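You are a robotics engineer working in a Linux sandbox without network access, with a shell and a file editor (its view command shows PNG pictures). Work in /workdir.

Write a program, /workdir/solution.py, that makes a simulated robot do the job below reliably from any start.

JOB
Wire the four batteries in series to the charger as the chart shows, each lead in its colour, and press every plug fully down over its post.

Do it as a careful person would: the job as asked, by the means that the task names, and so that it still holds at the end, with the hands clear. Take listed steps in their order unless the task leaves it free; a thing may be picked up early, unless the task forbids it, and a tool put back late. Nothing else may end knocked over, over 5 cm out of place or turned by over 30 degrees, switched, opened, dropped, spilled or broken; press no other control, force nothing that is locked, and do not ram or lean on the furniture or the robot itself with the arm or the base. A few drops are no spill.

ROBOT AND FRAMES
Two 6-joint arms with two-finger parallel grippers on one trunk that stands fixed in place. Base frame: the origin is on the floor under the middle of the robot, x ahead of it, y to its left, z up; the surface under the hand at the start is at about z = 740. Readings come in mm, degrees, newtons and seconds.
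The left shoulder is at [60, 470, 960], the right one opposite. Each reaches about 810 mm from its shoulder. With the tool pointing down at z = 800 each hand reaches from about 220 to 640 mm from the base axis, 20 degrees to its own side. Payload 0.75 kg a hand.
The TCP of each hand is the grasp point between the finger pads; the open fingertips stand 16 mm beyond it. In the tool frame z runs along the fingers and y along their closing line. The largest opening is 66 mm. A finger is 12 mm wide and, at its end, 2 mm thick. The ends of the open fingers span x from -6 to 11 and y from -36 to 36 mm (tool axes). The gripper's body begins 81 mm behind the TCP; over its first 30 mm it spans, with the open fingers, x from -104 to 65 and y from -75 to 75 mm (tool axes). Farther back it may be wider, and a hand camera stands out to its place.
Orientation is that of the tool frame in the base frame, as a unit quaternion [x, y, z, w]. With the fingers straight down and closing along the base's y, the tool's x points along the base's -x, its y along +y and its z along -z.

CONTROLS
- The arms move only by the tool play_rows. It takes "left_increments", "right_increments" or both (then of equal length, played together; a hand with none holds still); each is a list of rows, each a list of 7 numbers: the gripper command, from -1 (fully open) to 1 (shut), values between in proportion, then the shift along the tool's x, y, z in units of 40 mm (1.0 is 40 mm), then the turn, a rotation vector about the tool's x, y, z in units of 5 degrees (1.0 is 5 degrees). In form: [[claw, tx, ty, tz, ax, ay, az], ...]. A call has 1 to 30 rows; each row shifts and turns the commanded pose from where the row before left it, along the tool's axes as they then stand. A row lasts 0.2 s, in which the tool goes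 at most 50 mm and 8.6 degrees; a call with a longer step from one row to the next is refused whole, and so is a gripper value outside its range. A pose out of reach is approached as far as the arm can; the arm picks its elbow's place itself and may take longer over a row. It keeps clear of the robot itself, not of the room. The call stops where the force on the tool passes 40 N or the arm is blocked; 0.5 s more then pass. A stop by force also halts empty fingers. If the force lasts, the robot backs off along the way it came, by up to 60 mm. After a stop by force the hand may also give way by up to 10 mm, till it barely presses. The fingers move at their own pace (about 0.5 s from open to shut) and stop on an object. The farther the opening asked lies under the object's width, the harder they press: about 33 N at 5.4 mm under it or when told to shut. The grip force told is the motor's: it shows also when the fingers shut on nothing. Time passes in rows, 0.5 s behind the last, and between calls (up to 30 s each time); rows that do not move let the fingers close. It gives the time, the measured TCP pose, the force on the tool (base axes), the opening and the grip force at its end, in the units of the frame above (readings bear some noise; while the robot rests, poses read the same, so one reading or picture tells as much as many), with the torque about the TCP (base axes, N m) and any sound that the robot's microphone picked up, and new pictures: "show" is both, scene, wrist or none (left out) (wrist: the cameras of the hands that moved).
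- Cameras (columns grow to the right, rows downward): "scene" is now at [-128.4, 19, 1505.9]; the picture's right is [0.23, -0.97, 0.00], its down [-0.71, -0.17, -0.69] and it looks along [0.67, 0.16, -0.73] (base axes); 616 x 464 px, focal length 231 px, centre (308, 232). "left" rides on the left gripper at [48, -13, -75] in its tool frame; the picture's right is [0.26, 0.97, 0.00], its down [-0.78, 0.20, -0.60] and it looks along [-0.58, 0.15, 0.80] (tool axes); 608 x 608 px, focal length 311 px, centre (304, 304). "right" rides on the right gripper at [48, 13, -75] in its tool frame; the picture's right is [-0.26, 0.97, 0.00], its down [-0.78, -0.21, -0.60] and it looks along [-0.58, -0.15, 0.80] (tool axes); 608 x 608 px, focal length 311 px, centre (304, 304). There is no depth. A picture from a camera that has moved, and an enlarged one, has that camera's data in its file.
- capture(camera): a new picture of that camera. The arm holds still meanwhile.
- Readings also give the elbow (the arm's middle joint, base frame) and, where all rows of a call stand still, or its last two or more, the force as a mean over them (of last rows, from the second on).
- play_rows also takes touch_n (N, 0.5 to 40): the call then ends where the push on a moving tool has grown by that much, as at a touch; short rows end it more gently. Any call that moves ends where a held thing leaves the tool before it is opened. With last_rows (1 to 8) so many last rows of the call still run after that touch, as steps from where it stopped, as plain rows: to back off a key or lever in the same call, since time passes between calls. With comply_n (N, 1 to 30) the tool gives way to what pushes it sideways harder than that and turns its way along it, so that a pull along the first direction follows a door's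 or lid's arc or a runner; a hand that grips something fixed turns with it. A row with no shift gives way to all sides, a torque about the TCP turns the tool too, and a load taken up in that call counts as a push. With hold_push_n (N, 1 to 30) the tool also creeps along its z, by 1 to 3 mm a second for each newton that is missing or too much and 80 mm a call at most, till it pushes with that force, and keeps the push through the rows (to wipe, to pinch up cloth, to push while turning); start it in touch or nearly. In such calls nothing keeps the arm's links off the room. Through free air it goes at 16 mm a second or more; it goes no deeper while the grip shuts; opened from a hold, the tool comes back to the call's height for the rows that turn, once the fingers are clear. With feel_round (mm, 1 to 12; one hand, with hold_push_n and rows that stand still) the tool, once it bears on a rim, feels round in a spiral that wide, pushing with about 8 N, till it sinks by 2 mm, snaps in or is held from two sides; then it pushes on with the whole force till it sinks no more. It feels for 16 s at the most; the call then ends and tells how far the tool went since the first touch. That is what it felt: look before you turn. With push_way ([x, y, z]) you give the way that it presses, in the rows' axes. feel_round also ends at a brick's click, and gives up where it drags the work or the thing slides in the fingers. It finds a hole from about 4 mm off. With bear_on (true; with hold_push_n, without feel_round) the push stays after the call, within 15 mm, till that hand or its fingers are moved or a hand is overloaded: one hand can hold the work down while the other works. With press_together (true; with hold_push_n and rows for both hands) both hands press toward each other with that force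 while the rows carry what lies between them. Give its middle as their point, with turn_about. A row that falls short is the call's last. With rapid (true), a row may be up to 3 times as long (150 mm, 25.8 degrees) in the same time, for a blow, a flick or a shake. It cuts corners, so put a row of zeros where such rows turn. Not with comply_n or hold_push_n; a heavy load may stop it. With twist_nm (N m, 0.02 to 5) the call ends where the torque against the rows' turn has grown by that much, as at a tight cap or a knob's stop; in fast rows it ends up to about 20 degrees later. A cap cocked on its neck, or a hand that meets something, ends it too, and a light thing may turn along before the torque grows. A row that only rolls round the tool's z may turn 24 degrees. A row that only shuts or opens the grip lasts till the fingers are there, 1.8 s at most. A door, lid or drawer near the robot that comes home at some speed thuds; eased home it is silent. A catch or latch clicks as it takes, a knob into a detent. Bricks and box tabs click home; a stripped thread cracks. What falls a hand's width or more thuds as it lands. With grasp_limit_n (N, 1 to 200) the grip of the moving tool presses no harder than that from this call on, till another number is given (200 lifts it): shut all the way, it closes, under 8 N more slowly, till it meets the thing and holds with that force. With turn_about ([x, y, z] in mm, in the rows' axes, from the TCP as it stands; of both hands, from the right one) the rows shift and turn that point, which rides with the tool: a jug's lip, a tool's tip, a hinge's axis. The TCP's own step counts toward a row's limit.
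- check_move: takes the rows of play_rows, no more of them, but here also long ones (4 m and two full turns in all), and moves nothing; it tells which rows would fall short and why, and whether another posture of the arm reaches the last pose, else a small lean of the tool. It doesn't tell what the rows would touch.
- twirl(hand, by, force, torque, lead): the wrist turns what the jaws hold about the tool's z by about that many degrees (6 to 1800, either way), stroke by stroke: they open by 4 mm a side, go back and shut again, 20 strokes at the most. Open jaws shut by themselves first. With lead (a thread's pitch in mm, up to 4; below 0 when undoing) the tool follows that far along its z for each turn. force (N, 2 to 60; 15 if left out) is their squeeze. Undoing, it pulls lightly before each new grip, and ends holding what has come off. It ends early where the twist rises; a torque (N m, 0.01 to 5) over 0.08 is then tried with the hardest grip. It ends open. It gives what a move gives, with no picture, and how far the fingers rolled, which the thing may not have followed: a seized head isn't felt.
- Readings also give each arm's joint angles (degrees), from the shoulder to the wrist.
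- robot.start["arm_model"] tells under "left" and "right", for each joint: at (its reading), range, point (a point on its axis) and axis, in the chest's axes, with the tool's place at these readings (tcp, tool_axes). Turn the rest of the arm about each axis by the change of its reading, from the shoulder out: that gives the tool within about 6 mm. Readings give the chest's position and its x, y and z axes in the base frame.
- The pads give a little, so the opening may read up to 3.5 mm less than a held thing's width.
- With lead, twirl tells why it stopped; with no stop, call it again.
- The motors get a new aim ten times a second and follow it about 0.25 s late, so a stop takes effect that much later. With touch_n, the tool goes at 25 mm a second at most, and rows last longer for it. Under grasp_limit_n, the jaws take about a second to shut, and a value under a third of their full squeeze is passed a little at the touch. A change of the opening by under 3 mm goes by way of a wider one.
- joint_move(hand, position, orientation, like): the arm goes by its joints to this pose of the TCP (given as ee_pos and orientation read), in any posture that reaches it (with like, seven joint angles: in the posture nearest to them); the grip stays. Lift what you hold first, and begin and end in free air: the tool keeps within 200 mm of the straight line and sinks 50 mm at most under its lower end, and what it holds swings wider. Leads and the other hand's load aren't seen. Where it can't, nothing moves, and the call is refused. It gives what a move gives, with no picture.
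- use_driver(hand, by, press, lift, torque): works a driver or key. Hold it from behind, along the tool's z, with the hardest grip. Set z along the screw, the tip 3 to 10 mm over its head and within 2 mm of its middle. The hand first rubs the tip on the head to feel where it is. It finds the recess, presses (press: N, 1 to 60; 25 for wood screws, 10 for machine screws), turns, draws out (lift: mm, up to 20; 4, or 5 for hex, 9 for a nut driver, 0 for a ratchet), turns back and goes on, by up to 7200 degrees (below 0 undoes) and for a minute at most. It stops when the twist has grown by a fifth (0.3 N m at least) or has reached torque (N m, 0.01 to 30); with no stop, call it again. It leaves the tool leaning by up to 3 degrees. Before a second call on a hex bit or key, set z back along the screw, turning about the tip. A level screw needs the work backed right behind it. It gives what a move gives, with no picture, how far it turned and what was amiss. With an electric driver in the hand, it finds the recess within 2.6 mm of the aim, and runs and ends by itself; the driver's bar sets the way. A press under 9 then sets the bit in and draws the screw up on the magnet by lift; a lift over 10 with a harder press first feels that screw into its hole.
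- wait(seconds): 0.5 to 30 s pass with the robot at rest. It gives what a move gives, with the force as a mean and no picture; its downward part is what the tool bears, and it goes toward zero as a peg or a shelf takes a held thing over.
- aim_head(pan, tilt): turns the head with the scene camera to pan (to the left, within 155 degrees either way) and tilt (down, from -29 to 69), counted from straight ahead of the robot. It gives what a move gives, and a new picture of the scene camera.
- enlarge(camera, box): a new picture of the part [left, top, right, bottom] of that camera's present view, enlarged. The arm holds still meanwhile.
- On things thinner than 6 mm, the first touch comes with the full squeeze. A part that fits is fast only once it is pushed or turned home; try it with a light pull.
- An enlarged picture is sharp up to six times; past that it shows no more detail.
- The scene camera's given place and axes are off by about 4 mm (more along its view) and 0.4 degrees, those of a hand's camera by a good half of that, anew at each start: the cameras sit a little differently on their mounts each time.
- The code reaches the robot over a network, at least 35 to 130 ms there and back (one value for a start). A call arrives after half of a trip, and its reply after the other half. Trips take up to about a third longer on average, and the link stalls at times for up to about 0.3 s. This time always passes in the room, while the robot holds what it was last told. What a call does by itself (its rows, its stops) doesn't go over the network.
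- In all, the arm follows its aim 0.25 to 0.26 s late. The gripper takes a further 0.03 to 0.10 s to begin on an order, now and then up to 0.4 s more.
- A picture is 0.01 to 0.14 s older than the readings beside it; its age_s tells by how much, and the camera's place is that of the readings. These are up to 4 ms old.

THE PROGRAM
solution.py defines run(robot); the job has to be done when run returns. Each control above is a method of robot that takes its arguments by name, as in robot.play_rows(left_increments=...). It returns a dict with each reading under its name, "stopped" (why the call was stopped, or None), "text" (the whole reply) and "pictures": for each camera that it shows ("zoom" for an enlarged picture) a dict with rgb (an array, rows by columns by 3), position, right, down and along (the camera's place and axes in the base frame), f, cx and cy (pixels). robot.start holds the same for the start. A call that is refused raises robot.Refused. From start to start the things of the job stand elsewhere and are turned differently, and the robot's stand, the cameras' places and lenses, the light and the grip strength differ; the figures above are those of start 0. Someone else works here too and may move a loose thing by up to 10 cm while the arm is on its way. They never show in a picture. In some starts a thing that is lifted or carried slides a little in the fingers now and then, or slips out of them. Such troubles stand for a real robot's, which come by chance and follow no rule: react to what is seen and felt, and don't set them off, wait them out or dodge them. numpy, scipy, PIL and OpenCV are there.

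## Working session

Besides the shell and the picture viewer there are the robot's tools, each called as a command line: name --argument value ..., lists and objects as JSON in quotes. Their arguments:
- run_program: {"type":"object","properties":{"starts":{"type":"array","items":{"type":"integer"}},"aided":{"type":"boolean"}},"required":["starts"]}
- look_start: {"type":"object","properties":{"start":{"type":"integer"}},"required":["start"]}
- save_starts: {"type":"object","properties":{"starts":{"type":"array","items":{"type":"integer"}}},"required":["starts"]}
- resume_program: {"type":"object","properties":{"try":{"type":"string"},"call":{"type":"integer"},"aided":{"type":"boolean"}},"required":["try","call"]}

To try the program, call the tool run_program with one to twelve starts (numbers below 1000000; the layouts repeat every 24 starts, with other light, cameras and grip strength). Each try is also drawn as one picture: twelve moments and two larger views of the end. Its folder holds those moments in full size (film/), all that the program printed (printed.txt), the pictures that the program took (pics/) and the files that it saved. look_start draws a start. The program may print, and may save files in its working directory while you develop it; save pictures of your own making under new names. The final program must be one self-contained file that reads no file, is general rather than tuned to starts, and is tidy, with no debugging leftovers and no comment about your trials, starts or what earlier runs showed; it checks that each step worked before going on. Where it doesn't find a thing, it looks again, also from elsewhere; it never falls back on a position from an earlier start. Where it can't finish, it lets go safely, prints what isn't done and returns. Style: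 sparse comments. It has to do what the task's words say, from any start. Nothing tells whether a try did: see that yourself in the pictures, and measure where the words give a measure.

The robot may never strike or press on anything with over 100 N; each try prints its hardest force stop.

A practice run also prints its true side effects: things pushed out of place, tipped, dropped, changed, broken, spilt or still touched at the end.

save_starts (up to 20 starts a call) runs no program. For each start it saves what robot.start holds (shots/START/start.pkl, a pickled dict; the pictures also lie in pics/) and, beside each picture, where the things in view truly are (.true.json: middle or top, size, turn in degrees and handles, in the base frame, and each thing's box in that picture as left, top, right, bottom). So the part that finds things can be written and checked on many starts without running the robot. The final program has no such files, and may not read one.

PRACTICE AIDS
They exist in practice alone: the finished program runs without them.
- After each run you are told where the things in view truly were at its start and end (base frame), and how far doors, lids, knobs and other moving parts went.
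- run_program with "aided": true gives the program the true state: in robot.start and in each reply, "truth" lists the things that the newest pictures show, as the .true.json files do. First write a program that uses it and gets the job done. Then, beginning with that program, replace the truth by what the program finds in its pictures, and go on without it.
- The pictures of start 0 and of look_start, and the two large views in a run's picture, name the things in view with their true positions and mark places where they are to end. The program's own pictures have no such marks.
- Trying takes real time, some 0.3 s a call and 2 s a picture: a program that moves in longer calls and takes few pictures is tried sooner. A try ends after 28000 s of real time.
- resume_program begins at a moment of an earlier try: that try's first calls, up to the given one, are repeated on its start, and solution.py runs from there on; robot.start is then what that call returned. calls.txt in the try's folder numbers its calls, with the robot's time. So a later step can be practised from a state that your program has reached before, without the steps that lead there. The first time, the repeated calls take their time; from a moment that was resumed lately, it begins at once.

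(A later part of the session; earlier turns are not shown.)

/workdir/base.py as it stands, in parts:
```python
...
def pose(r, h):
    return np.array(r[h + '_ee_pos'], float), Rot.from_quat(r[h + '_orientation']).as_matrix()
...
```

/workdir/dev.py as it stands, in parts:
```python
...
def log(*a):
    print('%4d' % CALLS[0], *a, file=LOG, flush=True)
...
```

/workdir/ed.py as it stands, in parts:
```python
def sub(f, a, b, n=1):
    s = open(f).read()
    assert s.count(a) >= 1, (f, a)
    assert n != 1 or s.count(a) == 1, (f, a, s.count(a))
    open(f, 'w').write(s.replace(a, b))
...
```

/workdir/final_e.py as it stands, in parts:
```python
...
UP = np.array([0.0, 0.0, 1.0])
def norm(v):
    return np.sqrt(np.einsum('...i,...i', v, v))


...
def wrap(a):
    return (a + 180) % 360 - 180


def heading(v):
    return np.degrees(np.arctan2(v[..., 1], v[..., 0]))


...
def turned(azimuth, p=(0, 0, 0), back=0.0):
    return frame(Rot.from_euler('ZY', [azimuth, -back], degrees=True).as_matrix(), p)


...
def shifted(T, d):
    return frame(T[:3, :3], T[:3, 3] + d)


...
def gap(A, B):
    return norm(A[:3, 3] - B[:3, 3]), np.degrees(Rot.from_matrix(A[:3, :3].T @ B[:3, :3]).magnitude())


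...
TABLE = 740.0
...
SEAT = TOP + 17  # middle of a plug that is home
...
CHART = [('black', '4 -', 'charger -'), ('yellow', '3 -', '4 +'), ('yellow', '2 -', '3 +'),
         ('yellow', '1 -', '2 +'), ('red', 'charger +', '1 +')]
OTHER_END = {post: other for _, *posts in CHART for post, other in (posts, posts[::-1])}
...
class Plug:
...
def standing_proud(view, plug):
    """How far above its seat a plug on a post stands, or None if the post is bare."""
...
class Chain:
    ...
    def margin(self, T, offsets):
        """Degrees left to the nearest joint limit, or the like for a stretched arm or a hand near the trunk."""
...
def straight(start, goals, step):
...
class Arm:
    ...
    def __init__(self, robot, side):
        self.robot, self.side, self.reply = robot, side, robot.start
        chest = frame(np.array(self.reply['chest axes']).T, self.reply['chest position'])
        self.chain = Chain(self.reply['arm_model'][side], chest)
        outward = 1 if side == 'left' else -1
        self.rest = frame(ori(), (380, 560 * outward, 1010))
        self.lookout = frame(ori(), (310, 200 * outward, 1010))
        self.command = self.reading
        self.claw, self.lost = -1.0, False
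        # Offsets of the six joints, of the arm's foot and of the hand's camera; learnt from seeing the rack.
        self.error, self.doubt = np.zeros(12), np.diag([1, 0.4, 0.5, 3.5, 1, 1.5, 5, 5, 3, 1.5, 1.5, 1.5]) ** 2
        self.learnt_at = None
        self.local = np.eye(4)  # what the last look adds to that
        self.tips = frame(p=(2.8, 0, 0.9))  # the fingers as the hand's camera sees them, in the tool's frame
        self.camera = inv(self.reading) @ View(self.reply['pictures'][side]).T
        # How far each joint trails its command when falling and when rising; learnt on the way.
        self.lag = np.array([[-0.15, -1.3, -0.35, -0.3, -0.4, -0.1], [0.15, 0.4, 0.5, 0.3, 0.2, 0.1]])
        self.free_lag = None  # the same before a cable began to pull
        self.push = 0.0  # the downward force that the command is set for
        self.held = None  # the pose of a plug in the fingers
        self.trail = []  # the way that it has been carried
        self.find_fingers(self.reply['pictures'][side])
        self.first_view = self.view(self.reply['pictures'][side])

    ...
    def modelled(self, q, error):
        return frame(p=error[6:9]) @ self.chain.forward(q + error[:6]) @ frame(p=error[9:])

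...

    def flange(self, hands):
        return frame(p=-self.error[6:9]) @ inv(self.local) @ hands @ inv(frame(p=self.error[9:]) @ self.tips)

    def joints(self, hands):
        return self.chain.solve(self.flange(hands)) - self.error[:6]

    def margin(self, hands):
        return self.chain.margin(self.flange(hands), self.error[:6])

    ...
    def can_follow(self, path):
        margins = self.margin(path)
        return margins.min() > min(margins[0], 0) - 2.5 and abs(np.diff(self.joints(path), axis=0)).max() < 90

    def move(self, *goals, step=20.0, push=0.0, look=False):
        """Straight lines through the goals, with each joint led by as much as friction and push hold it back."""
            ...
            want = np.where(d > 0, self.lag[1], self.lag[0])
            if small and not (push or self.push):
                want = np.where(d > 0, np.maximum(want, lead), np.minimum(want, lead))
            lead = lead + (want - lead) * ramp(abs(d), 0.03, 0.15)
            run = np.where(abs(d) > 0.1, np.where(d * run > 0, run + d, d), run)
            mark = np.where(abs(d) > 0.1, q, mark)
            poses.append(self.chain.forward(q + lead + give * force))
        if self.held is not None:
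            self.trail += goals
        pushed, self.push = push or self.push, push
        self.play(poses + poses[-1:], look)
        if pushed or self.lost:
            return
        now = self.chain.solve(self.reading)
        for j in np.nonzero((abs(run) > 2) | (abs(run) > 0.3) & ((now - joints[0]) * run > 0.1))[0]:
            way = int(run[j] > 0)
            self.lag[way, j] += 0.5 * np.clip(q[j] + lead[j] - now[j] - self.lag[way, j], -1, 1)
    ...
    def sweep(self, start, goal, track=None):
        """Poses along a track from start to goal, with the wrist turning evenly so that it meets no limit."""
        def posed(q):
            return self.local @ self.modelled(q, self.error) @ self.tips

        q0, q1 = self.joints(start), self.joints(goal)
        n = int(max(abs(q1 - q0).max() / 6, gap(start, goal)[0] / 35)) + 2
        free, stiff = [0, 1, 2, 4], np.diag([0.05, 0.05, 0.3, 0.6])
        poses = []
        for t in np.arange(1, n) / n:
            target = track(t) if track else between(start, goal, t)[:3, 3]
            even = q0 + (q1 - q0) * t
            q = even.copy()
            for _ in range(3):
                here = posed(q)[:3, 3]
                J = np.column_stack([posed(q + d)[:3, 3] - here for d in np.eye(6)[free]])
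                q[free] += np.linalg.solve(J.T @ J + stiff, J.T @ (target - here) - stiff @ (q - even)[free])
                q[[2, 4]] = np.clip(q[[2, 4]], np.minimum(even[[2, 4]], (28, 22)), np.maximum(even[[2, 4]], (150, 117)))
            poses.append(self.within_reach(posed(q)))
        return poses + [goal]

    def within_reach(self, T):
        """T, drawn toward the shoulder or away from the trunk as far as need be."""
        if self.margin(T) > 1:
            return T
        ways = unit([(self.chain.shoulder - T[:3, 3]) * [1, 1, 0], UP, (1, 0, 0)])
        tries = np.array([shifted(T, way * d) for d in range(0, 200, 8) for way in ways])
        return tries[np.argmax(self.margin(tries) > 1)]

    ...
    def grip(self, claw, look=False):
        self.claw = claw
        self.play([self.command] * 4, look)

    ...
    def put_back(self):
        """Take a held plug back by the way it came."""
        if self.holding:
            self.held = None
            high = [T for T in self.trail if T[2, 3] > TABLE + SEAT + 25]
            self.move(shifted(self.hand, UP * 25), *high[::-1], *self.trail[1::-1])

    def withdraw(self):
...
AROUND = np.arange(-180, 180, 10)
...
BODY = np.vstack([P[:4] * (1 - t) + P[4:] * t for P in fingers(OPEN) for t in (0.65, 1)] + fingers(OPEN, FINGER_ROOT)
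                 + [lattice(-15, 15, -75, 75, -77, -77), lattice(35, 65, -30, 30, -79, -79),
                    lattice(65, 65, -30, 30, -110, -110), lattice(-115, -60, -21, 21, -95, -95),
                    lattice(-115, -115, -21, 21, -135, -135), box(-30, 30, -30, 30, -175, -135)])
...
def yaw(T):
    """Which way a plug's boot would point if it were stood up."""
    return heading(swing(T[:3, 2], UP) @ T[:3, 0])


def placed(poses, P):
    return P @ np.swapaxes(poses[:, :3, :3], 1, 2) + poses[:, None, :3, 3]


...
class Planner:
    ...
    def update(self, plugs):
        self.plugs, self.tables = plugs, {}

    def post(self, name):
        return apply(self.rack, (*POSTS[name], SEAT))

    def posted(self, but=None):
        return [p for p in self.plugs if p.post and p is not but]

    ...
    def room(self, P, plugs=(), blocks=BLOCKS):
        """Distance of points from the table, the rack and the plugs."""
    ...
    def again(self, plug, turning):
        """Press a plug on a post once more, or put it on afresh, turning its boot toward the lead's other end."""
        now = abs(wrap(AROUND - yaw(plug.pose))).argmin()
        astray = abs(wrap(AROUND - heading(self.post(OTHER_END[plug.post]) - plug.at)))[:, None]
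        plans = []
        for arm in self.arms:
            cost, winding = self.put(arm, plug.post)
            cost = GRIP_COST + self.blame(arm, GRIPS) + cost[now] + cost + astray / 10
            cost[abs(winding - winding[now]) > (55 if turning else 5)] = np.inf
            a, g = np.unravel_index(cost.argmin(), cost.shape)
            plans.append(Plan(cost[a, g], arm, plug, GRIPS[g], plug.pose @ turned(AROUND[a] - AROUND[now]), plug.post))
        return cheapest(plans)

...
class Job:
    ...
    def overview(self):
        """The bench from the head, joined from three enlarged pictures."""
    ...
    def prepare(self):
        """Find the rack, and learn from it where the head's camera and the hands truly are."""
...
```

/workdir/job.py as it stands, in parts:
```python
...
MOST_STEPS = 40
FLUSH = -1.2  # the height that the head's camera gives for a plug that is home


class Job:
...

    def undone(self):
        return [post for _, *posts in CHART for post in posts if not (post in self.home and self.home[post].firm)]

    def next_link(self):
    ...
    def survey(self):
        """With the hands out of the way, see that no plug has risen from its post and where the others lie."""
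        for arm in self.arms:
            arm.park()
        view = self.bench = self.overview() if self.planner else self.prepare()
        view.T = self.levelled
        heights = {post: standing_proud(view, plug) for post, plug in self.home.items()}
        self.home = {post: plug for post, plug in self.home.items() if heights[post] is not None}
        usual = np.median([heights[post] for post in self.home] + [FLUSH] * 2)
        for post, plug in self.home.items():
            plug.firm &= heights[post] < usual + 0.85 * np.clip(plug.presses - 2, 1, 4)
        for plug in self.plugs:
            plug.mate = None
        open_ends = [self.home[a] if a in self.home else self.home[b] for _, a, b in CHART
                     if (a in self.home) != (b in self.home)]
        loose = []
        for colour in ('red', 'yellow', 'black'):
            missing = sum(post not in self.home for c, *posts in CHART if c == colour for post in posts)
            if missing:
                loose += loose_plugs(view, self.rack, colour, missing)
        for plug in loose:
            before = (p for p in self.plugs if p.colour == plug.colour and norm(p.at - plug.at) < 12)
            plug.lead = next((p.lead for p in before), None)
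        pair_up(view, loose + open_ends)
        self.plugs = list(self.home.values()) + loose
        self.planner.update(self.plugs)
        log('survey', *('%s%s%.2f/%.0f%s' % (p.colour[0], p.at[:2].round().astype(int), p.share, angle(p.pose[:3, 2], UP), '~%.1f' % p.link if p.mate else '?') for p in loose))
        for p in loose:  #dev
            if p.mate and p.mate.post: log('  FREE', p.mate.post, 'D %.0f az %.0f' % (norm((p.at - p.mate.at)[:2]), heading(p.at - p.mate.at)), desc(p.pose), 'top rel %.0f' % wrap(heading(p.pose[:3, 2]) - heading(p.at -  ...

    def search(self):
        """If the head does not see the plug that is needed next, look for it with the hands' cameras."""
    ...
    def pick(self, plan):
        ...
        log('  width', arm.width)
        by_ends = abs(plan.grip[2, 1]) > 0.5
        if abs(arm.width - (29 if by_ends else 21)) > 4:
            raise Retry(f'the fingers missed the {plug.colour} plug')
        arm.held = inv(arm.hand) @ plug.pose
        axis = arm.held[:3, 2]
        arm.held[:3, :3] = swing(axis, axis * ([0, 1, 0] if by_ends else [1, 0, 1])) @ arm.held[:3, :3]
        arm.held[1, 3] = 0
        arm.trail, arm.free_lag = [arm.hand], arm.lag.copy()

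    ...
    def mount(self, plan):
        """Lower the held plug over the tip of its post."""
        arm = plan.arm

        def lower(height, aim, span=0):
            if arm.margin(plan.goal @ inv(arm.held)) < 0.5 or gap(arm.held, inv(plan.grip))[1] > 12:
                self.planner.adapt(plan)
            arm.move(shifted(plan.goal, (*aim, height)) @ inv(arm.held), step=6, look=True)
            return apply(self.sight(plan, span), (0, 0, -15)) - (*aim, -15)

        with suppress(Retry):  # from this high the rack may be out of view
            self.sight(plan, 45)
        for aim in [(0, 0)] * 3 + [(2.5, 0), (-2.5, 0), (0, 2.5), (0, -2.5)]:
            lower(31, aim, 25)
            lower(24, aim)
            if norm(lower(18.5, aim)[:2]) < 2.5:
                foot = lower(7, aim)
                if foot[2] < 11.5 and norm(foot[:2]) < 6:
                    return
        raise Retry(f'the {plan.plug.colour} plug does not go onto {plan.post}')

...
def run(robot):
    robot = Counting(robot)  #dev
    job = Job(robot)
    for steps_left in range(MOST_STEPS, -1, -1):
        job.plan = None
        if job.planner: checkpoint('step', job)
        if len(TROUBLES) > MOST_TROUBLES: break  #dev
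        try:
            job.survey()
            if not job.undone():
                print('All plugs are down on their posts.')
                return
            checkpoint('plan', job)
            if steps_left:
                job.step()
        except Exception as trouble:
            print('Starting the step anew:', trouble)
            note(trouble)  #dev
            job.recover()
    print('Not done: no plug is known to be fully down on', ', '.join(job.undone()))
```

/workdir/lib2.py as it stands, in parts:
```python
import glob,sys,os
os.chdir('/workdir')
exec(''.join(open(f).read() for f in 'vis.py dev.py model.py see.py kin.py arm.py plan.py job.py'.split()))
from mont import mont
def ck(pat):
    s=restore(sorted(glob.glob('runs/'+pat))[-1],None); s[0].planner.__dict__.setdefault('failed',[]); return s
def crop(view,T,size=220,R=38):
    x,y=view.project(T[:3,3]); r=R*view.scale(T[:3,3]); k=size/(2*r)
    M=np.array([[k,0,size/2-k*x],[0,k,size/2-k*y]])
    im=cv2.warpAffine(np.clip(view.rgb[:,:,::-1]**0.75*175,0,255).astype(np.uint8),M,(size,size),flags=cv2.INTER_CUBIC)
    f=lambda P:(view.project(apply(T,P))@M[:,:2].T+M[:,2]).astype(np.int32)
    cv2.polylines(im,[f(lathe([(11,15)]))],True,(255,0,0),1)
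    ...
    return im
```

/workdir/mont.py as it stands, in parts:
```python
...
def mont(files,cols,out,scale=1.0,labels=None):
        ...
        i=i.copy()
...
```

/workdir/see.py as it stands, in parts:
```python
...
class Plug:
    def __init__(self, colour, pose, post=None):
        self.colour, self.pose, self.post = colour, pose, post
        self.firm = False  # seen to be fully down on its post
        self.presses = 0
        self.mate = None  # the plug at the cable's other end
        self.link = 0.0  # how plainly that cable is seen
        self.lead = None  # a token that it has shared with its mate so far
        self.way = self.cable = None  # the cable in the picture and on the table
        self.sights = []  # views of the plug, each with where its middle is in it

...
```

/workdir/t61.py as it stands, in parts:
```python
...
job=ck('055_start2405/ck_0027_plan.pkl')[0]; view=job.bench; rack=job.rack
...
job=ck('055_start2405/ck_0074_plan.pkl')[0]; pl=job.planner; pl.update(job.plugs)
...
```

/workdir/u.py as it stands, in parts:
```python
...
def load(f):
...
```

```bash
cd /workdir && for r in 056_start2477 048_start40; do echo $r; grep -E "PLAN.*black|proud charger -" runs/$r/log.txt | head -16 | cut -c1-170; done; echo; grep -E "PLAN.*red|proud charger \+|RETRY" runs/052_start1001/log.txt | cut -c1-170; grep -E "PLAN.*black|proud 4 -|RETRY" runs/049_start2022/log.txt | head -14| cut -c1-170; cat > t74.py <<'E'
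import sys,glob,json,numpy as np,pickle,cv2
import final_e as S
d='runs/059_start3016/pics/'
def pic(n,c):
    j=json.load(open(d+'%03d_%s.json'%(n,c))); j['rgb']=cv2.imread(d+'%03d_%s.png'%(n,c))[:,:,::-1]; return j
class R:
    start=pickle.load(open('shots/3015/start.pkl','rb')); k=4
    def aim_head(s,**k): return {'pictures':{'scene':pic(4,'scene')}}
    def enlarge(s,**k): s.k+=1; return {'pictures':{'zoom':pic(s.k,'zoom')}}
r=R(); job=S.Job(r); job.prepare()
for n,y in((93,150),(135,150),(174,114),(192,114),(227,114),(599,114)):
    r.k=n-1; v=job.overview(); v.T=job.levelled
    print(n,[round(float(S.standing_proud(v,S.Plug('black',S.turned(a,job.planner.post(p)),p))),1) for p,a in(('charger -',y),('4 -',-71))])
E
python3 t74.py
```

```text
056_start2477
   6 PLAN right black p[ 322.1 -381.5  755.5] tilt 3 boot 90/-2 -> [ 395. -400.  756.] boot 90 lay 90 cost 2.8 grip az 180 tilt 30 [ 38.  38. 114. -33.  53. 156.]
  27 PLAN right black p[ 394.6 -401.8  755.8] tilt 4 boot 85/3 -> 4 - boot -70 lay -115 cost 5.3 grip az 180 tilt 30 [ 26.  41. 104. -31.  52. 146.]
  62 PLAN right black p[ 464.3 -307.   751. ] tilt 90 boot 42/8 -> charger - boot 150  cost 4.4 grip az -100 tilt 50 [ 7. 64. 63. 31. 81. 45.]
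  95    proud charger - 1.5 [ 0.5 -1.3  0.8] [20.5 34. ] core 1.00
  95 PLAN right black p[ 547.5 -251.8  850. ] tilt 0 boot 141/0 -> charger - boot 141  cost 2.9 grip az -20 tilt 25 [  16.   61.   42.   24.   84. -107.]
 113    proud charger - 1.6 [ 0.6 -1.2  0.9] [20.4 34. ] core 0.99
 113 PLAN right black p[ 547.5 -251.8  850. ] tilt 0 boot 141/0 -> charger - boot 111  cost 0.7 grip az -20 tilt 25 [  16.   61.   42.   24.   85. -107.]
 149    proud charger - 1.9 [ 0.7 -1.2  1. ] [19.8 39. ] core 1.00
 149 PLAN right black p[ 547.5 -251.8  850. ] tilt 0 boot 113/0 -> charger - boot 113  cost 0.8 grip az 10 tilt 25 [  16.   62.   40.   24.   86. -108.]
 165    proud charger - 1.3 [ 0.3 -1.4  0.7] [18.6 39. ] core 0.99
 165 PLAN right black p[ 547.5 -251.8  850. ] tilt 0 boot 112/0 -> charger - boot 112  cost 0.4 grip az -0 tilt 30 [  14.   59.   47.   30.   80. -103.]
 198    proud charger - -1.4 [-0.5  0.1 -1. ] [18.9 39. ] core 1.00
 231    proud charger - -1.4 [-0.5  0.1 -1. ] [18.9 39. ] core 1.00
 266    proud charger - -1.4 [-0.5  0.1 -1. ] [18.8 39. ] core 1.00
 299    proud charger - -1.4 [-0.5  0.1 -1. ] [18.9 39. ] core 1.00
 333    proud charger - -1.4 [-0.5  0.1 -1. ] [18.8 39. ] core 1.00
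048_start40
   6 PLAN right black p[ 452.5 -404.6  755.9] tilt 5 boot 84/-2 -> 4 - boot -70 lay -115 cost 5.2 grip az 180 tilt 30 [ 24.  47.  94. -35.  58. 148.]
  40 PLAN right black p[ 482.4 -295.9  751. ] tilt 90 boot 36/4 -> charger - boot 140  cost 4.2 grip az -90 tilt 50 [ 5. 61. 70. 37. 73. 41.]
  71    proud charger - 0.8 [ 0.1 -1.3  0.3] [19.2 34. ] core 0.99
 107    proud charger - 0.8 [ 0.1 -1.4  0.3] [19.3 34. ] core 0.99
 107 PLAN right black p[ 563.2 -240.   850. ] tilt 0 boot 143/0 -> charger - boot 143  cost 0.3 grip az -20 tilt 25 [  16.   61.   41.   24.   86. -107.]
 123    proud charger - -0.7 [-0.7 -1.1 -0.5] [18.2 34. ] core 0.99
 181    proud charger - -0.7 [-0.7 -1.1 -0.5] [18.2 34. ] core 0.99
 230    proud charger - -0.7 [-0.7 -1.1 -0.5] [18.2 34. ] core 0.99
 265    proud charger - -0.7 [-0.7 -1.1 -0.5] [18.2 34. ] core 0.99
 297    proud charger - -0.7 [-0.7 -1.1 -0.5] [18.2 34. ] core 0.99
 334    proud charger - -0.7 [-0.7 -1.1 -0.5] [18.2 34. ] core 0.99
 366    proud charger - -0.7 [-0.7 -1.1 -0.5] [18.2 34. ] core 0.99
 397    proud charger - -0.7 [-0.7 -1.1 -0.5] [18.2 34. ] core 0.99

   6 PLAN left red p[338.3 312.2 755.2] tilt 1 boot -76/-0 -> [370. 100. 756.] boot 70 lay 70 cost 0.5 grip az -10 tilt 30 [-15.  31. 127. -70.  29. 137.]
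 332 PLAN left red p[388.  247.2 751. ] tilt 90 boot -99/-1 -> charger + boot 130 lay 85 cost 21.6 grip az -90 tilt 55 [-48.  37. 125. 114.  23.  31.]
 343 RETRY the rack is not in sight
 353 PLAN left red p[385.9 245.4 751. ] tilt 90 boot -92/42 -> charger + boot 70 lay 115 cost 15.3 grip az -130 tilt 55 [-51.  37. 123. 106.  24.  30.]
 391    proud charger + -1.4 [-0.8 -0.1 -0.7] [18. 39.] core 1.00
 395 PLAN left red p[560.  228.2 850. ] tilt 0 boot 75/0 -> charger + boot -180 lay -135 cost 6.7 grip az 160 tilt 20 [-21.  62.  39. -17.  84. 106.]
 403 RETRY the left arm cannot go that way
 411    proud charger + 4.2 [2.2 0.3 2.4] [17.4 34. ] core 1.00
 415 PLAN left red p[560.  228.2 850. ] tilt 0 boot -180/0 -> charger + boot -180  cost 13.6 grip az 150 tilt 30 [-27.  40.  82.  -2.  28.   5.]
 431    proud charger + -1.3 [-0.7 -0.  -0.8] [16.1 33. ] core 1.00
 435 PLAN left red p[560.  228.2 850. ] tilt 0 boot 180/0 -> charger + boot -180 lay -135 cost 6.4 grip az 160 tilt 25 [-29.  42.  77.   7.  36. -13.]
 439 RETRY the fingers missed the red plug
 445    proud charger + -1.1 [-0.6 -0.1 -0.7] [16.3 33. ] core 1.00
 449 PLAN left red p[560.  228.2 850. ] tilt 0 boot 180/0 -> charger + boot -180 lay -135 cost 8.3 grip az 160 tilt 25 [-29.  42.  77.   8.  36. -14.]
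 502    proud charger + 2.1 [ 1.3 -0.3  1.2] [16.7 34. ] core 1.00
 506 PLAN left red p[560.  228.2 850. ] tilt 0 boot -180/0 -> charger + boot -180  cost 11.8 grip az 160 tilt 25 [-29.  42.  77.   8.  36. -14.]
 522    proud charger + 2.5 [ 1.5 -0.1  1.4] [17.1 34. ] core 1.00
 526 PLAN left red p[560.  228.2 850. ] tilt 0 boot 180/0 -> charger + boot 180  cost 11.8 grip az 160 tilt 25 [-29.  42.  77.   8.  36. -13.]
 534 RETRY the fingers missed the red plug
 540    proud charger + 2.9 [1.4 0.7 1.7] [18.6 33. ] core 1.00
 544 PLAN left red p[560.  228.2 850. ] tilt 0 boot 180/0 -> charger + boot 180  cost 13.8 grip az 160 tilt 25 [-29.  42.  77.   8.  36. -14.]
 548 RETRY the fingers missed the red plug
 554    proud charger + 2.9 [1.4 0.7 1.7] [18.6 33. ] core 1.00
   6 PLAN right black p[ 453.5 -411.   755.7] tilt 4 boot 98/-2 -> charger - boot 130 lay 175 cost 4.4 grip az -10 tilt 30 [  -5.   42.  102.   44.   42. -128.]
  38 PLAN right black p[ 389.5 -224.3  751. ] tilt 90 boot 43/27 -> 4 - boot -50  cost 4.3 grip az 120 tilt 50 [ 58.  53.  88. -46.  60. -45.]
  45 RETRY the right arm stopped: stopped in row 9 (right hand): the held thing left the tool; the commanded pose is now the measured one
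  52 PLAN right black p[ 390.1 -142.6  751. ] tilt 90 boot -5/15 -> 4 - boot -110  cost 8.5 grip az 110 tilt 60 [ 52.  74.  39. -15.  93. -31.]
  54 RETRY lost sight of the black plug
  60 PLAN right black p[ 390.1 -142.6  751. ] tilt 90 boot -5/15 -> 4 - boot -100  cost 8.6 grip az 100 tilt 65 [ 54.  66.  54. -20.  78. -23.]
  62 RETRY lost sight of the black plug
  68 PLAN right black p[ 390.1 -142.6  751. ] tilt 90 boot -5/15 -> 4 - boot -100  cost 8.6 grip az 100 tilt 65 [ 54.  66.  54. -20.  78. -23.]
  70 RETRY lost sight of the black plug
  76 PLAN right black p[ 390.1 -142.6  751. ] tilt 90 boot -5/15 -> 4 - boot -100  cost 8.6 grip az 100 tilt 65 [ 54.  66.  54. -20.  78. -23.]
 107    proud 4 - 1.0 [0.8 0.2 0.4] [18.8 40. ] core 1.00
 107 PLAN right black p[ 506. -148.  850.] tilt 0 boot -131/0 -> 4 - boot -131  cost 0.0 grip az 180 tilt 30 [ 33.  40.  82.  14.  28. -26.]
 121    proud 4 - -0.1 [ 0.2  0.5 -0.2] [17.6 40. ] core 1.00
 155    proud 4 - -0.1 [ 0.2  0.5 -0.2] [17.5 40. ] core 1.00
93 [2.3, -1.1]
135 [1.4, -1.1]
174 [1.1, -1.2]
192 [0.8, -1.2]
227 [1.6, -1.1]
599 [1.5, -1.1]
```

```bash
cd /workdir && cat > t75.py <<'E'
import glob,re,cv2,numpy as np
from mont import mont
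rows=[]
for f in sorted(glob.glob('runs/04[3-9]*/log.txt')+glob.glob('runs/05*/log.txt')):
    P=[]
    for l in open(f):
        m=re.search(r'PLAN \w+ black p\[(.*?)\] tilt (\S+) boot (\S+) -> (charger .|\d .) boot (\S+) (lay \S+)? +cost (\S+) grip az (\S+) tilt (\S+)',l)
        if m and (m.group(6) or float(m.group(1).split()[2])<800): P.append((int(l.split()[0]),)+m.groups()[1:])
    a=[p for p in P if p[5]]; b=[p for p in P if not p[5]]
    if a and b:
        n=lambda f:int(f.split('/')[-1].split('_')[0])
        z=[g for g in sorted(glob.glob(f[:-7]+'pics/*_zoom.png'),key=n)]
        z=[z[i:i+3] for i in range(0,len(z)-2,3) if n(z[i])>b[-1][0]*1.08+12]
        if z: rows.append((a[-1][3],int(a[-1][4]),a[-1][5],a[-1][6],b[-1][1],b[-1][2],b[-1][4],b[-1][6],b[-1][7],f[5:18],z[0]))
rows.sort()
for r in rows: print(*r[:-1])
ims=[(255*(np.hstack([cv2.imread(g) for g in r[-1]])[60:190,1040:1210]/255.)**0.6).astype(np.uint8) for r in rows]
mont(ims,7,'viz/a.png',1.3,['%s %d %s %s'%(r[0][0],r[1],r[4],r[6]) for r in rows])
E
python3 t75.py
```

```text
4 - -130 lay -85 12.4 90 128/2 -120 15.8 90 053_start1011
4 - -110 lay -155 6.5 90 -49/19 -180 14.3 -120 055_start2447
4 - -110 lay -155 8.1 90 -41/1 170 8.8 -100 054_start2423
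4 - -100 lay -145 4.9 90 14/36 -180 4.4 -130 054_start2403
4 - -100 lay -145 7.4 90 -27/76 -140 6.8 -170 055_start2427
4 - -80 lay -125 17.2 90 37/83 170 6.4 -170 056_start2429
4 - -80 lay -125 4.6 90 15/-5 140 4.1 -80 053_start1013
4 - -80 lay -125 4.7 90 -5/35 170 5.2 -120 054_start2400
4 - -80 lay -125 4.7 90 25/5 150 4.4 -90 055_start2424
4 - -80 lay -125 4.8 90 25/35 170 5.3 -120 053_start1008
4 - -70 lay -115 5.2 90 33/-3 140 4.1 -90 056_start2465
4 - -70 lay -115 5.2 90 36/4 140 4.3 -90 052_start1001
4 - -70 lay -115 5.2 90 36/4 140 4.4 -90 055_start2441
4 - -70 lay -115 5.2 90 40/0 140 4.1 -90 053_start1001
4 - -70 lay -115 5.2 90 42/-2 140 4.1 -90 054_start2417
4 - -70 lay -115 5.2 90 45/4 140 4.3 -90 056_start2453
4 - -70 lay -115 5.3 90 37/2 140 4.2 -90 053_start1025
4 - -70 lay -115 5.3 90 42/8 150 4.4 -100 056_start2477
4 - -60 lay -105 7.4 90 30/0 140 4.4 -90 053_start1007
4 - 150 lay 105 15.8 90 -97/67 -150 3.8 -160 056_start2405
charger - 170 lay -145 11.7 90 75/-5 -110 4.1 90 054_start2419
charger - 170 lay -145 11.7 90 87/-7 -120 5.1 90 056_start2467
charger - 170 lay -145 11.9 90 86/15 -110 5.5 110 055_start2443
charger - 170 lay -145 19.4 90 68/2 -120 3.8 90 054_start2405
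```

View /workdir/viz/a.png

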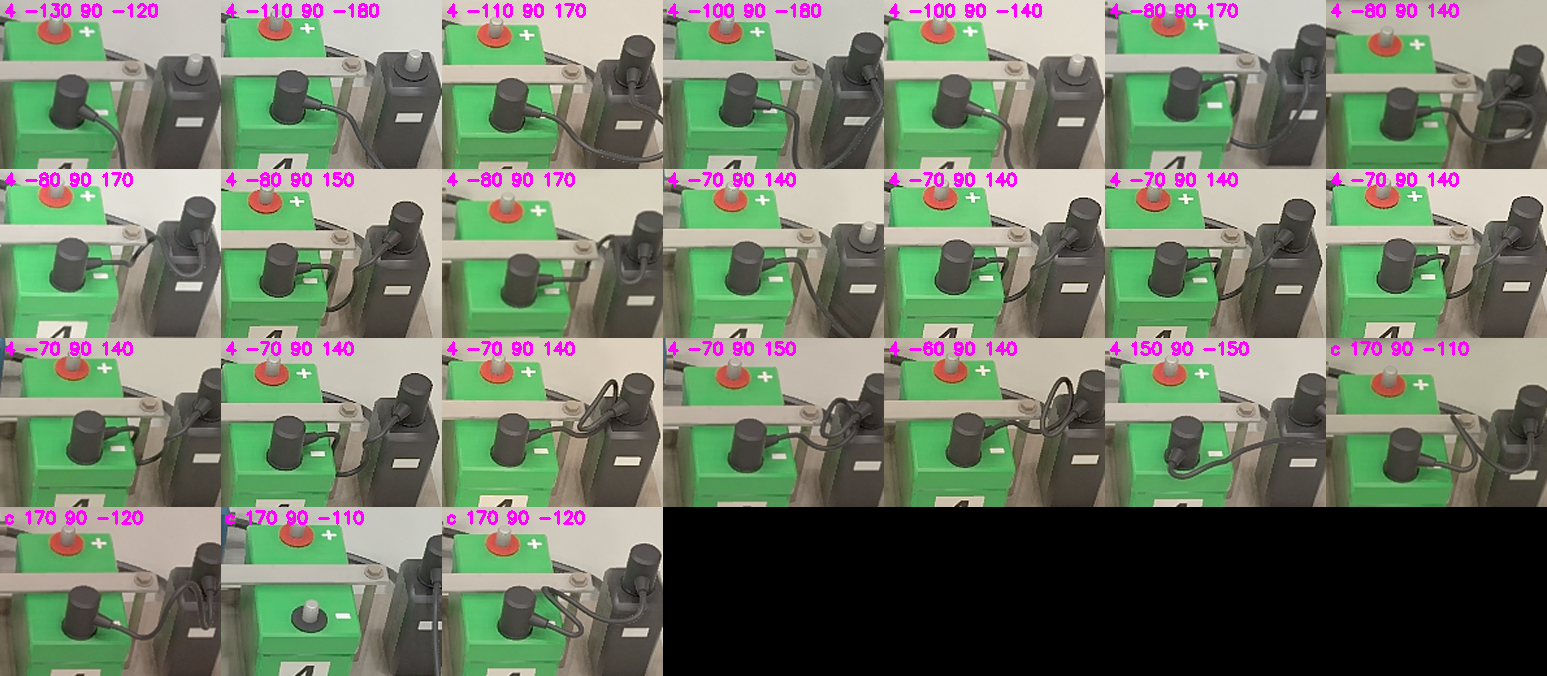

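```bash
cd /workdir && sed -n 462,490p job.py; cat > e20.py <<'E'
from ed import *
sub('arm.py', "self.trail = []  # the way that it has been carried", "self.trail = []  # the joint angles along the way that it has been carried")
sub('arm.py', "self.trail += goals", "self.trail += map(self.joints, goals)")
sub('arm.py', '''        def posed(q):
            return self.local @ self.modelled(q, self.error) @ self.tips

''', '')
sub('arm.py', " posed(q", " self.posed(q", 2)
sub('arm.py', "[posed(q", "[self.posed(q")
sub('arm.py', "(posed(q", "(self.posed(q")
sub('arm.py', '''    def flange(self, hands):''', '''    def posed(self, q):
        return self.local @ self.modelled(q, self.error) @ self.tips

    def flange(self, hands):''')
sub('arm.py', '''            high = [T for T in self.trail if T[2, 3] > TABLE + SEAT + 25]
            self.move(shifted(self.hand, UP * 25), *high[::-1], *self.trail[1::-1])
''', '''            trail = [self.posed(q) for q in self.trail]
            high = [T for T in trail if T[2, 3] > TABLE + SEAT + 25 and gap(T, self.hand)[0] > 35]
            way = [shifted(self.hand, UP * 25), *high[::-1], *trail[1::-1]]
            self.move(*(T if self.margin(T) > -1.5 else self.within_reach(T) for T in way))
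''')
sub('job.py', "[arm.hand], arm.lag.copy()", "[arm.joints(arm.hand)], arm.lag.copy()")
sub('job.py', '''                foot = lower(7, aim)
                if foot[2] < 11.5 and norm(foot[:2]) < 6:
                    return
''', '''                lag = arm.lag.copy()
                foot = lower(7, aim)
                if foot[2] >= 11.5 and norm(foot[:2]) < 3.5:  # it bears on the round tip: slide it to the middle
                    log('  SLIDE')
                    foot = lower(7, aim - 0.5 * foot[:2])
                if foot[2] < 11.5 and norm(foot[:2]) < 6:
                    return
                arm.lag = lag  # what held the arm back was the post, not friction
''')
sub('plan.py', '''or put it on afresh, turning its boot toward the lead's other end."""
        now = abs(wrap(AROUND - yaw(plug.pose))).argmin()
        astray = abs(wrap(AROUND - heading(self.post(OTHER_END[plug.post]) - plug.at)))[:, None]
''', '''or put it on afresh, turned so that its cable bows otherwise."""
        now = abs(wrap(AROUND - yaw(plug.pose))).argmin()
        wanted = heading(self.post(OTHER_END[plug.post]) - plug.at)
        if abs(wrap(AROUND[now] - wanted)) < 55:
            wanted += 90 * np.sign(wanted)
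        astray = abs(wrap(AROUND - wanted))[:, None]
''')
sub('plan.py', "(55 if turning else 5)", "(85 if turning else 5)")
sub('plan.py', "cost[now] + cost + astray / 10", "cost[now] + cost + astray / 6")
sub('see.py', "        self.presses = 0\n", "        self.proud = 0.0  # how far it stands above the other plugs\n        self.presses = 0\n")
sub('job.py', '''            plug.firm &= heights[post] < usual + 0.85 * np.clip(plug.presses - 2, 1, 4)
''', '''            plug.proud = heights[post] - usual
            # A plug that nothing gets any lower must not hold up the rest of the job.
            plug.firm &= plug.proud < np.interp(plug.presses, (2, 4, 7, 8), (0.85, PLAY, PLAY, 3.4))
''')
sub('job.py', "FLUSH = -1.2  # the height that the head's camera gives for a plug that is home\n",
    "FLUSH = -1.2  # the height that the head's camera gives for a plug that is home\nPLAY = 1.3  # and how much more it may give for one that its cable tilts\n")
sub('job.py', '''    def undone(self):
        return [post for _, *posts in CHART for post in posts if not (post in self.home and self.home[post].firm)]
''', '''    def undone(self, play=np.inf):
        done = [post for post, plug in self.home.items() if plug.firm and plug.proud < play]
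        return [post for _, *posts in CHART for post in posts if post not in done]
''')
sub('job.py', '''                print('All plugs are down on their posts.')
                return
''', '''                break
''')
sub('job.py', '''    print('Not done: no plug is known to be fully down on', ', '.join(job.undone()))''',
'''    left = ', '.join(job.undone(PLAY))
    print(f'Not done: no plug is known to be fully down on {left}' if left else 'All plugs are down on their posts.')''')
E
python3 e20.py && python3 fin.py && diff final_e.py solution.py; sh mk.sh; cat t55.py; sed -n 25,50p dev.py; ls runs/056_start2477/*.pkl | head -14; ls runs/053_start1008/*mount*
```

```text
                    print('While getting clear:', trouble)


def run(robot):
    robot = Counting(robot)  #dev
    job = Job(robot)
    for steps_left in range(MOST_STEPS, -1, -1):
        job.plan = None
        if job.planner: checkpoint('step', job)
        if len(TROUBLES) > MOST_TROUBLES: break  #dev
        try:
            job.survey()
            if not job.undone():
                print('All plugs are down on their posts.')
                return
            checkpoint('plan', job)
            if steps_left:
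                job.step()
        except Exception as trouble:
            print('Starting the step anew:', trouble)
            note(trouble)  #dev
            job.recover()
    print('Not done: no plug is known to be fully down on', ', '.join(job.undone()))
unused ['_', '__init__'] attrs []
undefined []
1914 lines; long: []
531a532
>         self.proud = 0.0  # how far it stands above the other plugs
750c751
<         self.trail = []  # the way that it has been carried
---
>         self.trail = []  # the joint angles along the way that it has been carried
780a782,784
>     def posed(self, q):
>         return self.local @ self.modelled(q, self.error) @ self.tips
> 
863c867
<             self.trail += goals
---
>             self.trail += map(self.joints, goals)
897,899d900
<         def posed(q):
<             return self.local @ self.modelled(q, self.error) @ self.tips
< 
909,910c910,911
<                 here = posed(q)[:3, 3]
<                 J = np.column_stack([posed(q + d)[:3, 3] - here for d in np.eye(6)[free]])
---
>                 here = self.posed(q)[:3, 3]
>                 J = np.column_stack([self.posed(q + d)[:3, 3] - here for d in np.eye(6)[free]])
913c914
<             poses.append(self.within_reach(posed(q)))
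---
>             poses.append(self.within_reach(self.posed(q)))
953,954c954,957
<             high = [T for T in self.trail if T[2, 3] > TABLE + SEAT + 25]
<             self.move(shifted(self.hand, UP * 25), *high[::-1], *self.trail[1::-1])
---
>             trail = [self.posed(q) for q in self.trail]
>             high = [T for T in trail if T[2, 3] > TABLE + SEAT + 25 and gap(T, self.hand)[0] > 35]
>             way = [shifted(self.hand, UP * 25), *high[::-1], *trail[1::-1]]
>             self.move(*(T if self.margin(T) > -1.5 else self.within_reach(T) for T in way))
1367c1370
<         """Press a plug on a post once more, or put it on afresh, turning its boot toward the lead's other end."""
---
>         """Press a plug on a post once more, or put it on afresh, turned so that its cable bows otherwise."""
1369c1372,1375
<         astray = abs(wrap(AROUND - heading(self.post(OTHER_END[plug.post]) - plug.at)))[:, None]
---
>         wanted = heading(self.post(OTHER_END[plug.post]) - plug.at)
>         if abs(wrap(AROUND[now] - wanted)) < 55:
>             wanted += 90 * np.sign(wanted)
>         astray = abs(wrap(AROUND - wanted))[:, None]
1373,1374c1379,1380
<             cost = GRIP_COST + self.blame(arm, GRIPS) + cost[now] + cost + astray / 10
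<             cost[abs(winding - winding[now]) > (55 if turning else 5)] = np.inf
---
>             cost = GRIP_COST + self.blame(arm, GRIPS) + cost[now] + cost + astray / 6
>             cost[abs(winding - winding[now]) > (85 if turning else 5)] = np.inf
1442a1449
> PLAY = 1.3  # and how much more it may give for one that its cable tilts
1454,1455c1461,1463
<     def undone(self):
<         return [post for _, *posts in CHART for post in posts if not (post in self.home and self.home[post].firm)]
---
>     def undone(self, play=np.inf):
>         done = [post for post, plug in self.home.items() if plug.firm and plug.proud < play]
>         return [post for _, *posts in CHART for post in posts if post not in done]
1504c1512,1514
<             plug.firm &= heights[post] < usual + 0.85 * np.clip(plug.presses - 2, 1, 4)
---
>             plug.proud = heights[post] - usual
>             # A plug that nothing gets any lower must not hold up the rest of the job.
>             plug.firm &= plug.proud < np.interp(plug.presses, (2, 4, 7, 8), (0.85, PLAY, PLAY, 3.4))
1740c1750
<         arm.trail, arm.free_lag = [arm.hand], arm.lag.copy()
---
>         arm.trail, arm.free_lag = [arm.joints(arm.hand)], arm.lag.copy()
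1776a1787
>                 lag = arm.lag.copy()
1777a1789,1790
>                 if foot[2] >= 11.5 and norm(foot[:2]) < 3.5:  # it bears on the round tip: slide it to the middle
>                     foot = lower(7, aim - 0.5 * foot[:2])
1779a1793
>                 arm.lag = lag  # what held the arm back was the post, not friction
1892,1893c1906
<                 print('All plugs are down on their posts.')
<                 return
---
>                 break
1899c1912,1913
<     print('Not done: no plug is known to be fully down on', ', '.join(job.undone()))
---
>     left = ', '.join(job.undone(PLAY))
>     print(f'Not done: no plug is known to be fully down on {left}' if left else 'All plugs are down on their posts.')
exec(open('lib2.py').read())
def log(*a): pass
import time
def show(tag,p): print(tag,p.arm.side[0],p.plug.colour,desc(p.plug.pose),'top %.0f'%heading(p.plug.pose[:3,2]),'->',p.post or desc(p.goal)+' top %.0f'%heading(p.goal[:3,2]),'' if p.landing is None else 'lay %.0f'%heading(p.landing-p.goal[:3,3]),'cost %.1f'%p.cost,'az %.0f tilt %.0f' % (heading(-p.grip[:3, 0]), np.degrees(np.arcsin(-p.grip[2, 0]))),p.caught,end=' ',flush=True)
for pat in sys.argv[1:]:
  for r in sorted(glob.glob('runs/'+pat)):
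    r=r[5:]; job=ck(r)[0]; job.planner.update(job.plugs); t=time.time()
    try: show(r[9:-9],job.choose())
    except Retry as e: print(r,e,end='')
    print('%.1fs'%(time.time()-t))
def _init(self, pic): _view_init(self, pic); self._pic = pic
def _get(self): return {k: v for k, v in self.__dict__.items() if k not in ('rgb', 'map')}
def _set(self, s): _view_init(self, s['_pic']); self.__dict__.update(s)
View.__init__, View.__getstate__, View.__setstate__ = _init, _get, _set
def checkpoint(tag, *state):
    class P(pickle.Pickler):
        def persistent_id(self, o):
            if isinstance(o, Counting): return 'robot'
            if isinstance(o, type) and globals().get(o.__name__) is o and o.__module__ == View.__module__: return o.__name__
            if o is state[0].planner.tables: return 'tables'
    with open('ck_%04d_%s.pkl' % (CALLS[0], tag), 'wb') as f: P(f).dump((CALLS[0], state))
def restore(path, robot):
    class U(pickle.Unpickler):
        def persistent_load(self, name): return robot if name == 'robot' else {} if name == 'tables' else globals()[name]
    CALLS[0], state = U(open(path, 'rb')).load()
    d = state[0].planner.__dict__; d.pop('blame', None); d.setdefault('failed', []); d.setdefault('detours', [])
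    for p in state[0].plugs + list(state[0].home.values()): p.__dict__.setdefault('presses', 1)
    return state
runs/056_start2477/ck_0006_plan.pkl
runs/056_start2477/ck_0022_step.pkl
runs/056_start2477/ck_0027_plan.pkl
runs/056_start2477/ck_0036_mount.pkl
runs/056_start2477/ck_0057_step.pkl
runs/056_start2477/ck_0062_plan.pkl
runs/056_start2477/ck_0069_mount.pkl
runs/056_start2477/ck_0091_step.pkl
runs/056_start2477/ck_0095_plan.pkl
runs/056_start2477/ck_0108_step.pkl
runs/056_start2477/ck_0113_plan.pkl
runs/056_start2477/ck_0120_mount.pkl
runs/056_start2477/ck_0146_step.pkl
runs/056_start2477/ck_0149_plan.pkl
runs/053_start1008/ck_0014_mount.pkl
runs/053_start1008/ck_0044_mount.pkl
runs/053_start1008/ck_0098_mount.pkl
runs/053_start1008/ck_0130_mount.pkl
runs/053_start1008/ck_0163_mount.pkl
runs/053_start1008/ck_0215_mount.pkl
runs/053_start1008/ck_0567_mount.pkl
runs/053_start1008/ck_0602_mount.pkl
runs/053_start1008/ck_0638_mount.pkl
runs/053_start1008/ck_0682_mount.pkl
runs/053_start1008/ck_0727_mount.pkl
```

```bash
cd /workdir && python3 t55.py '056_start2477/ck_0095_plan.pkl' '056_start2477/ck_0113_plan.pkl' '056_start2477/ck_0165_plan.pkl' '052_start1001/ck_0526_plan.pkl'; cat > t76.py <<'E'
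exec(open('lib2.py').read())
def log(*a): pass
# re-seating plans for every post of a finished rack
job=ck(sorted(glob.glob('runs/056_start2465/ck_*_step.pkl'))[-1][5:])[0]; job.planner.update(list(job.home.values()))
for post,p in job.home.items():
    pl=job.planner.again(p,True)
    a=shifted(p.pose@pl.grip,UP*43); b=shifted(pl.goal@pl.grip,UP*31)
    path=straight(a,[b],6)
    print(post,'%.0f -> %.0f'%(yaw(p.pose),yaw(pl.goal)),pl.arm.side,'cost %.1f'%pl.cost,'az %.0f tilt %.0f' % (heading(-pl.grip[:3, 0]), np.degrees(np.arcsin(-pl.grip[2, 0]))),pl.arm.can_follow(path),job.planner.room(placed(path,BODY),job.planner.posted(p)).min())
    p.mate=None
# way back
n=bad=0
for r in sorted(glob.glob('runs/056_start24[67]*/ck_*_mount.pkl'))[::2]:
    st=ck(r[5:]); job=st[0]; arm=job.plan.arm
    arm.trail=[arm.joints(T) for T in arm.trail]
    arm.play=lambda *a,**k:None
    try: arm.put_back()
    except Retry as e: bad+=1; print(r,e)
    n+=1
print(n,bad)
E
python3 t76.py
```

```text
2477/ck_0095 r black p[ 547.5 -251.8  850. ] tilt 0 boot 141/0 top 0 -> charger -  cost 11.0 az -20 tilt 25 False 0.8s
2477/ck_0113 r black p[ 547.5 -251.8  850. ] tilt 0 boot 141/0 top 0 -> charger -  cost 3.5 az -20 tilt 10 False 0.7s
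2477/ck_0165 r black p[ 547.5 -251.8  850. ] tilt 0 boot 112/0 top 0 -> charger -  cost 4.9 az -20 tilt 10 False 0.7s
4 - -72 -> -152 right cost 1.0 az 180 tilt 30 True 55.91715374791582
charger - 142 -> -158 right cost 3.7 az -110 tilt 30 True 75.89020538330078
3 - -100 -> -140 right cost 0.2 az 180 tilt 30 True 54.23104873763306
4 + 159 -> -141 right cost 0.5 az -160 tilt 25 True 46.669247209524926
2 - -99 -> -139 right cost 0.5 az 170 tilt 40 True 50.50336971156523
3 + 178 -> -142 right cost 0.6 az -170 tilt 40 True 42.93043937992097
1 - -169 -> -89 left cost 8.7 az 150 tilt 15 True 58.44159386995669
2 + 179 -> -141 left cost 3.6 az 120 tilt 40 True 55.0072212399856
charger + 180 -> -100 left cost 8.6 az 30 tilt 10 True 70.97499084472656
1 + 179 -> 109 left cost 0.7 az 180 tilt 30 True 46.523149151340185
16 0
```

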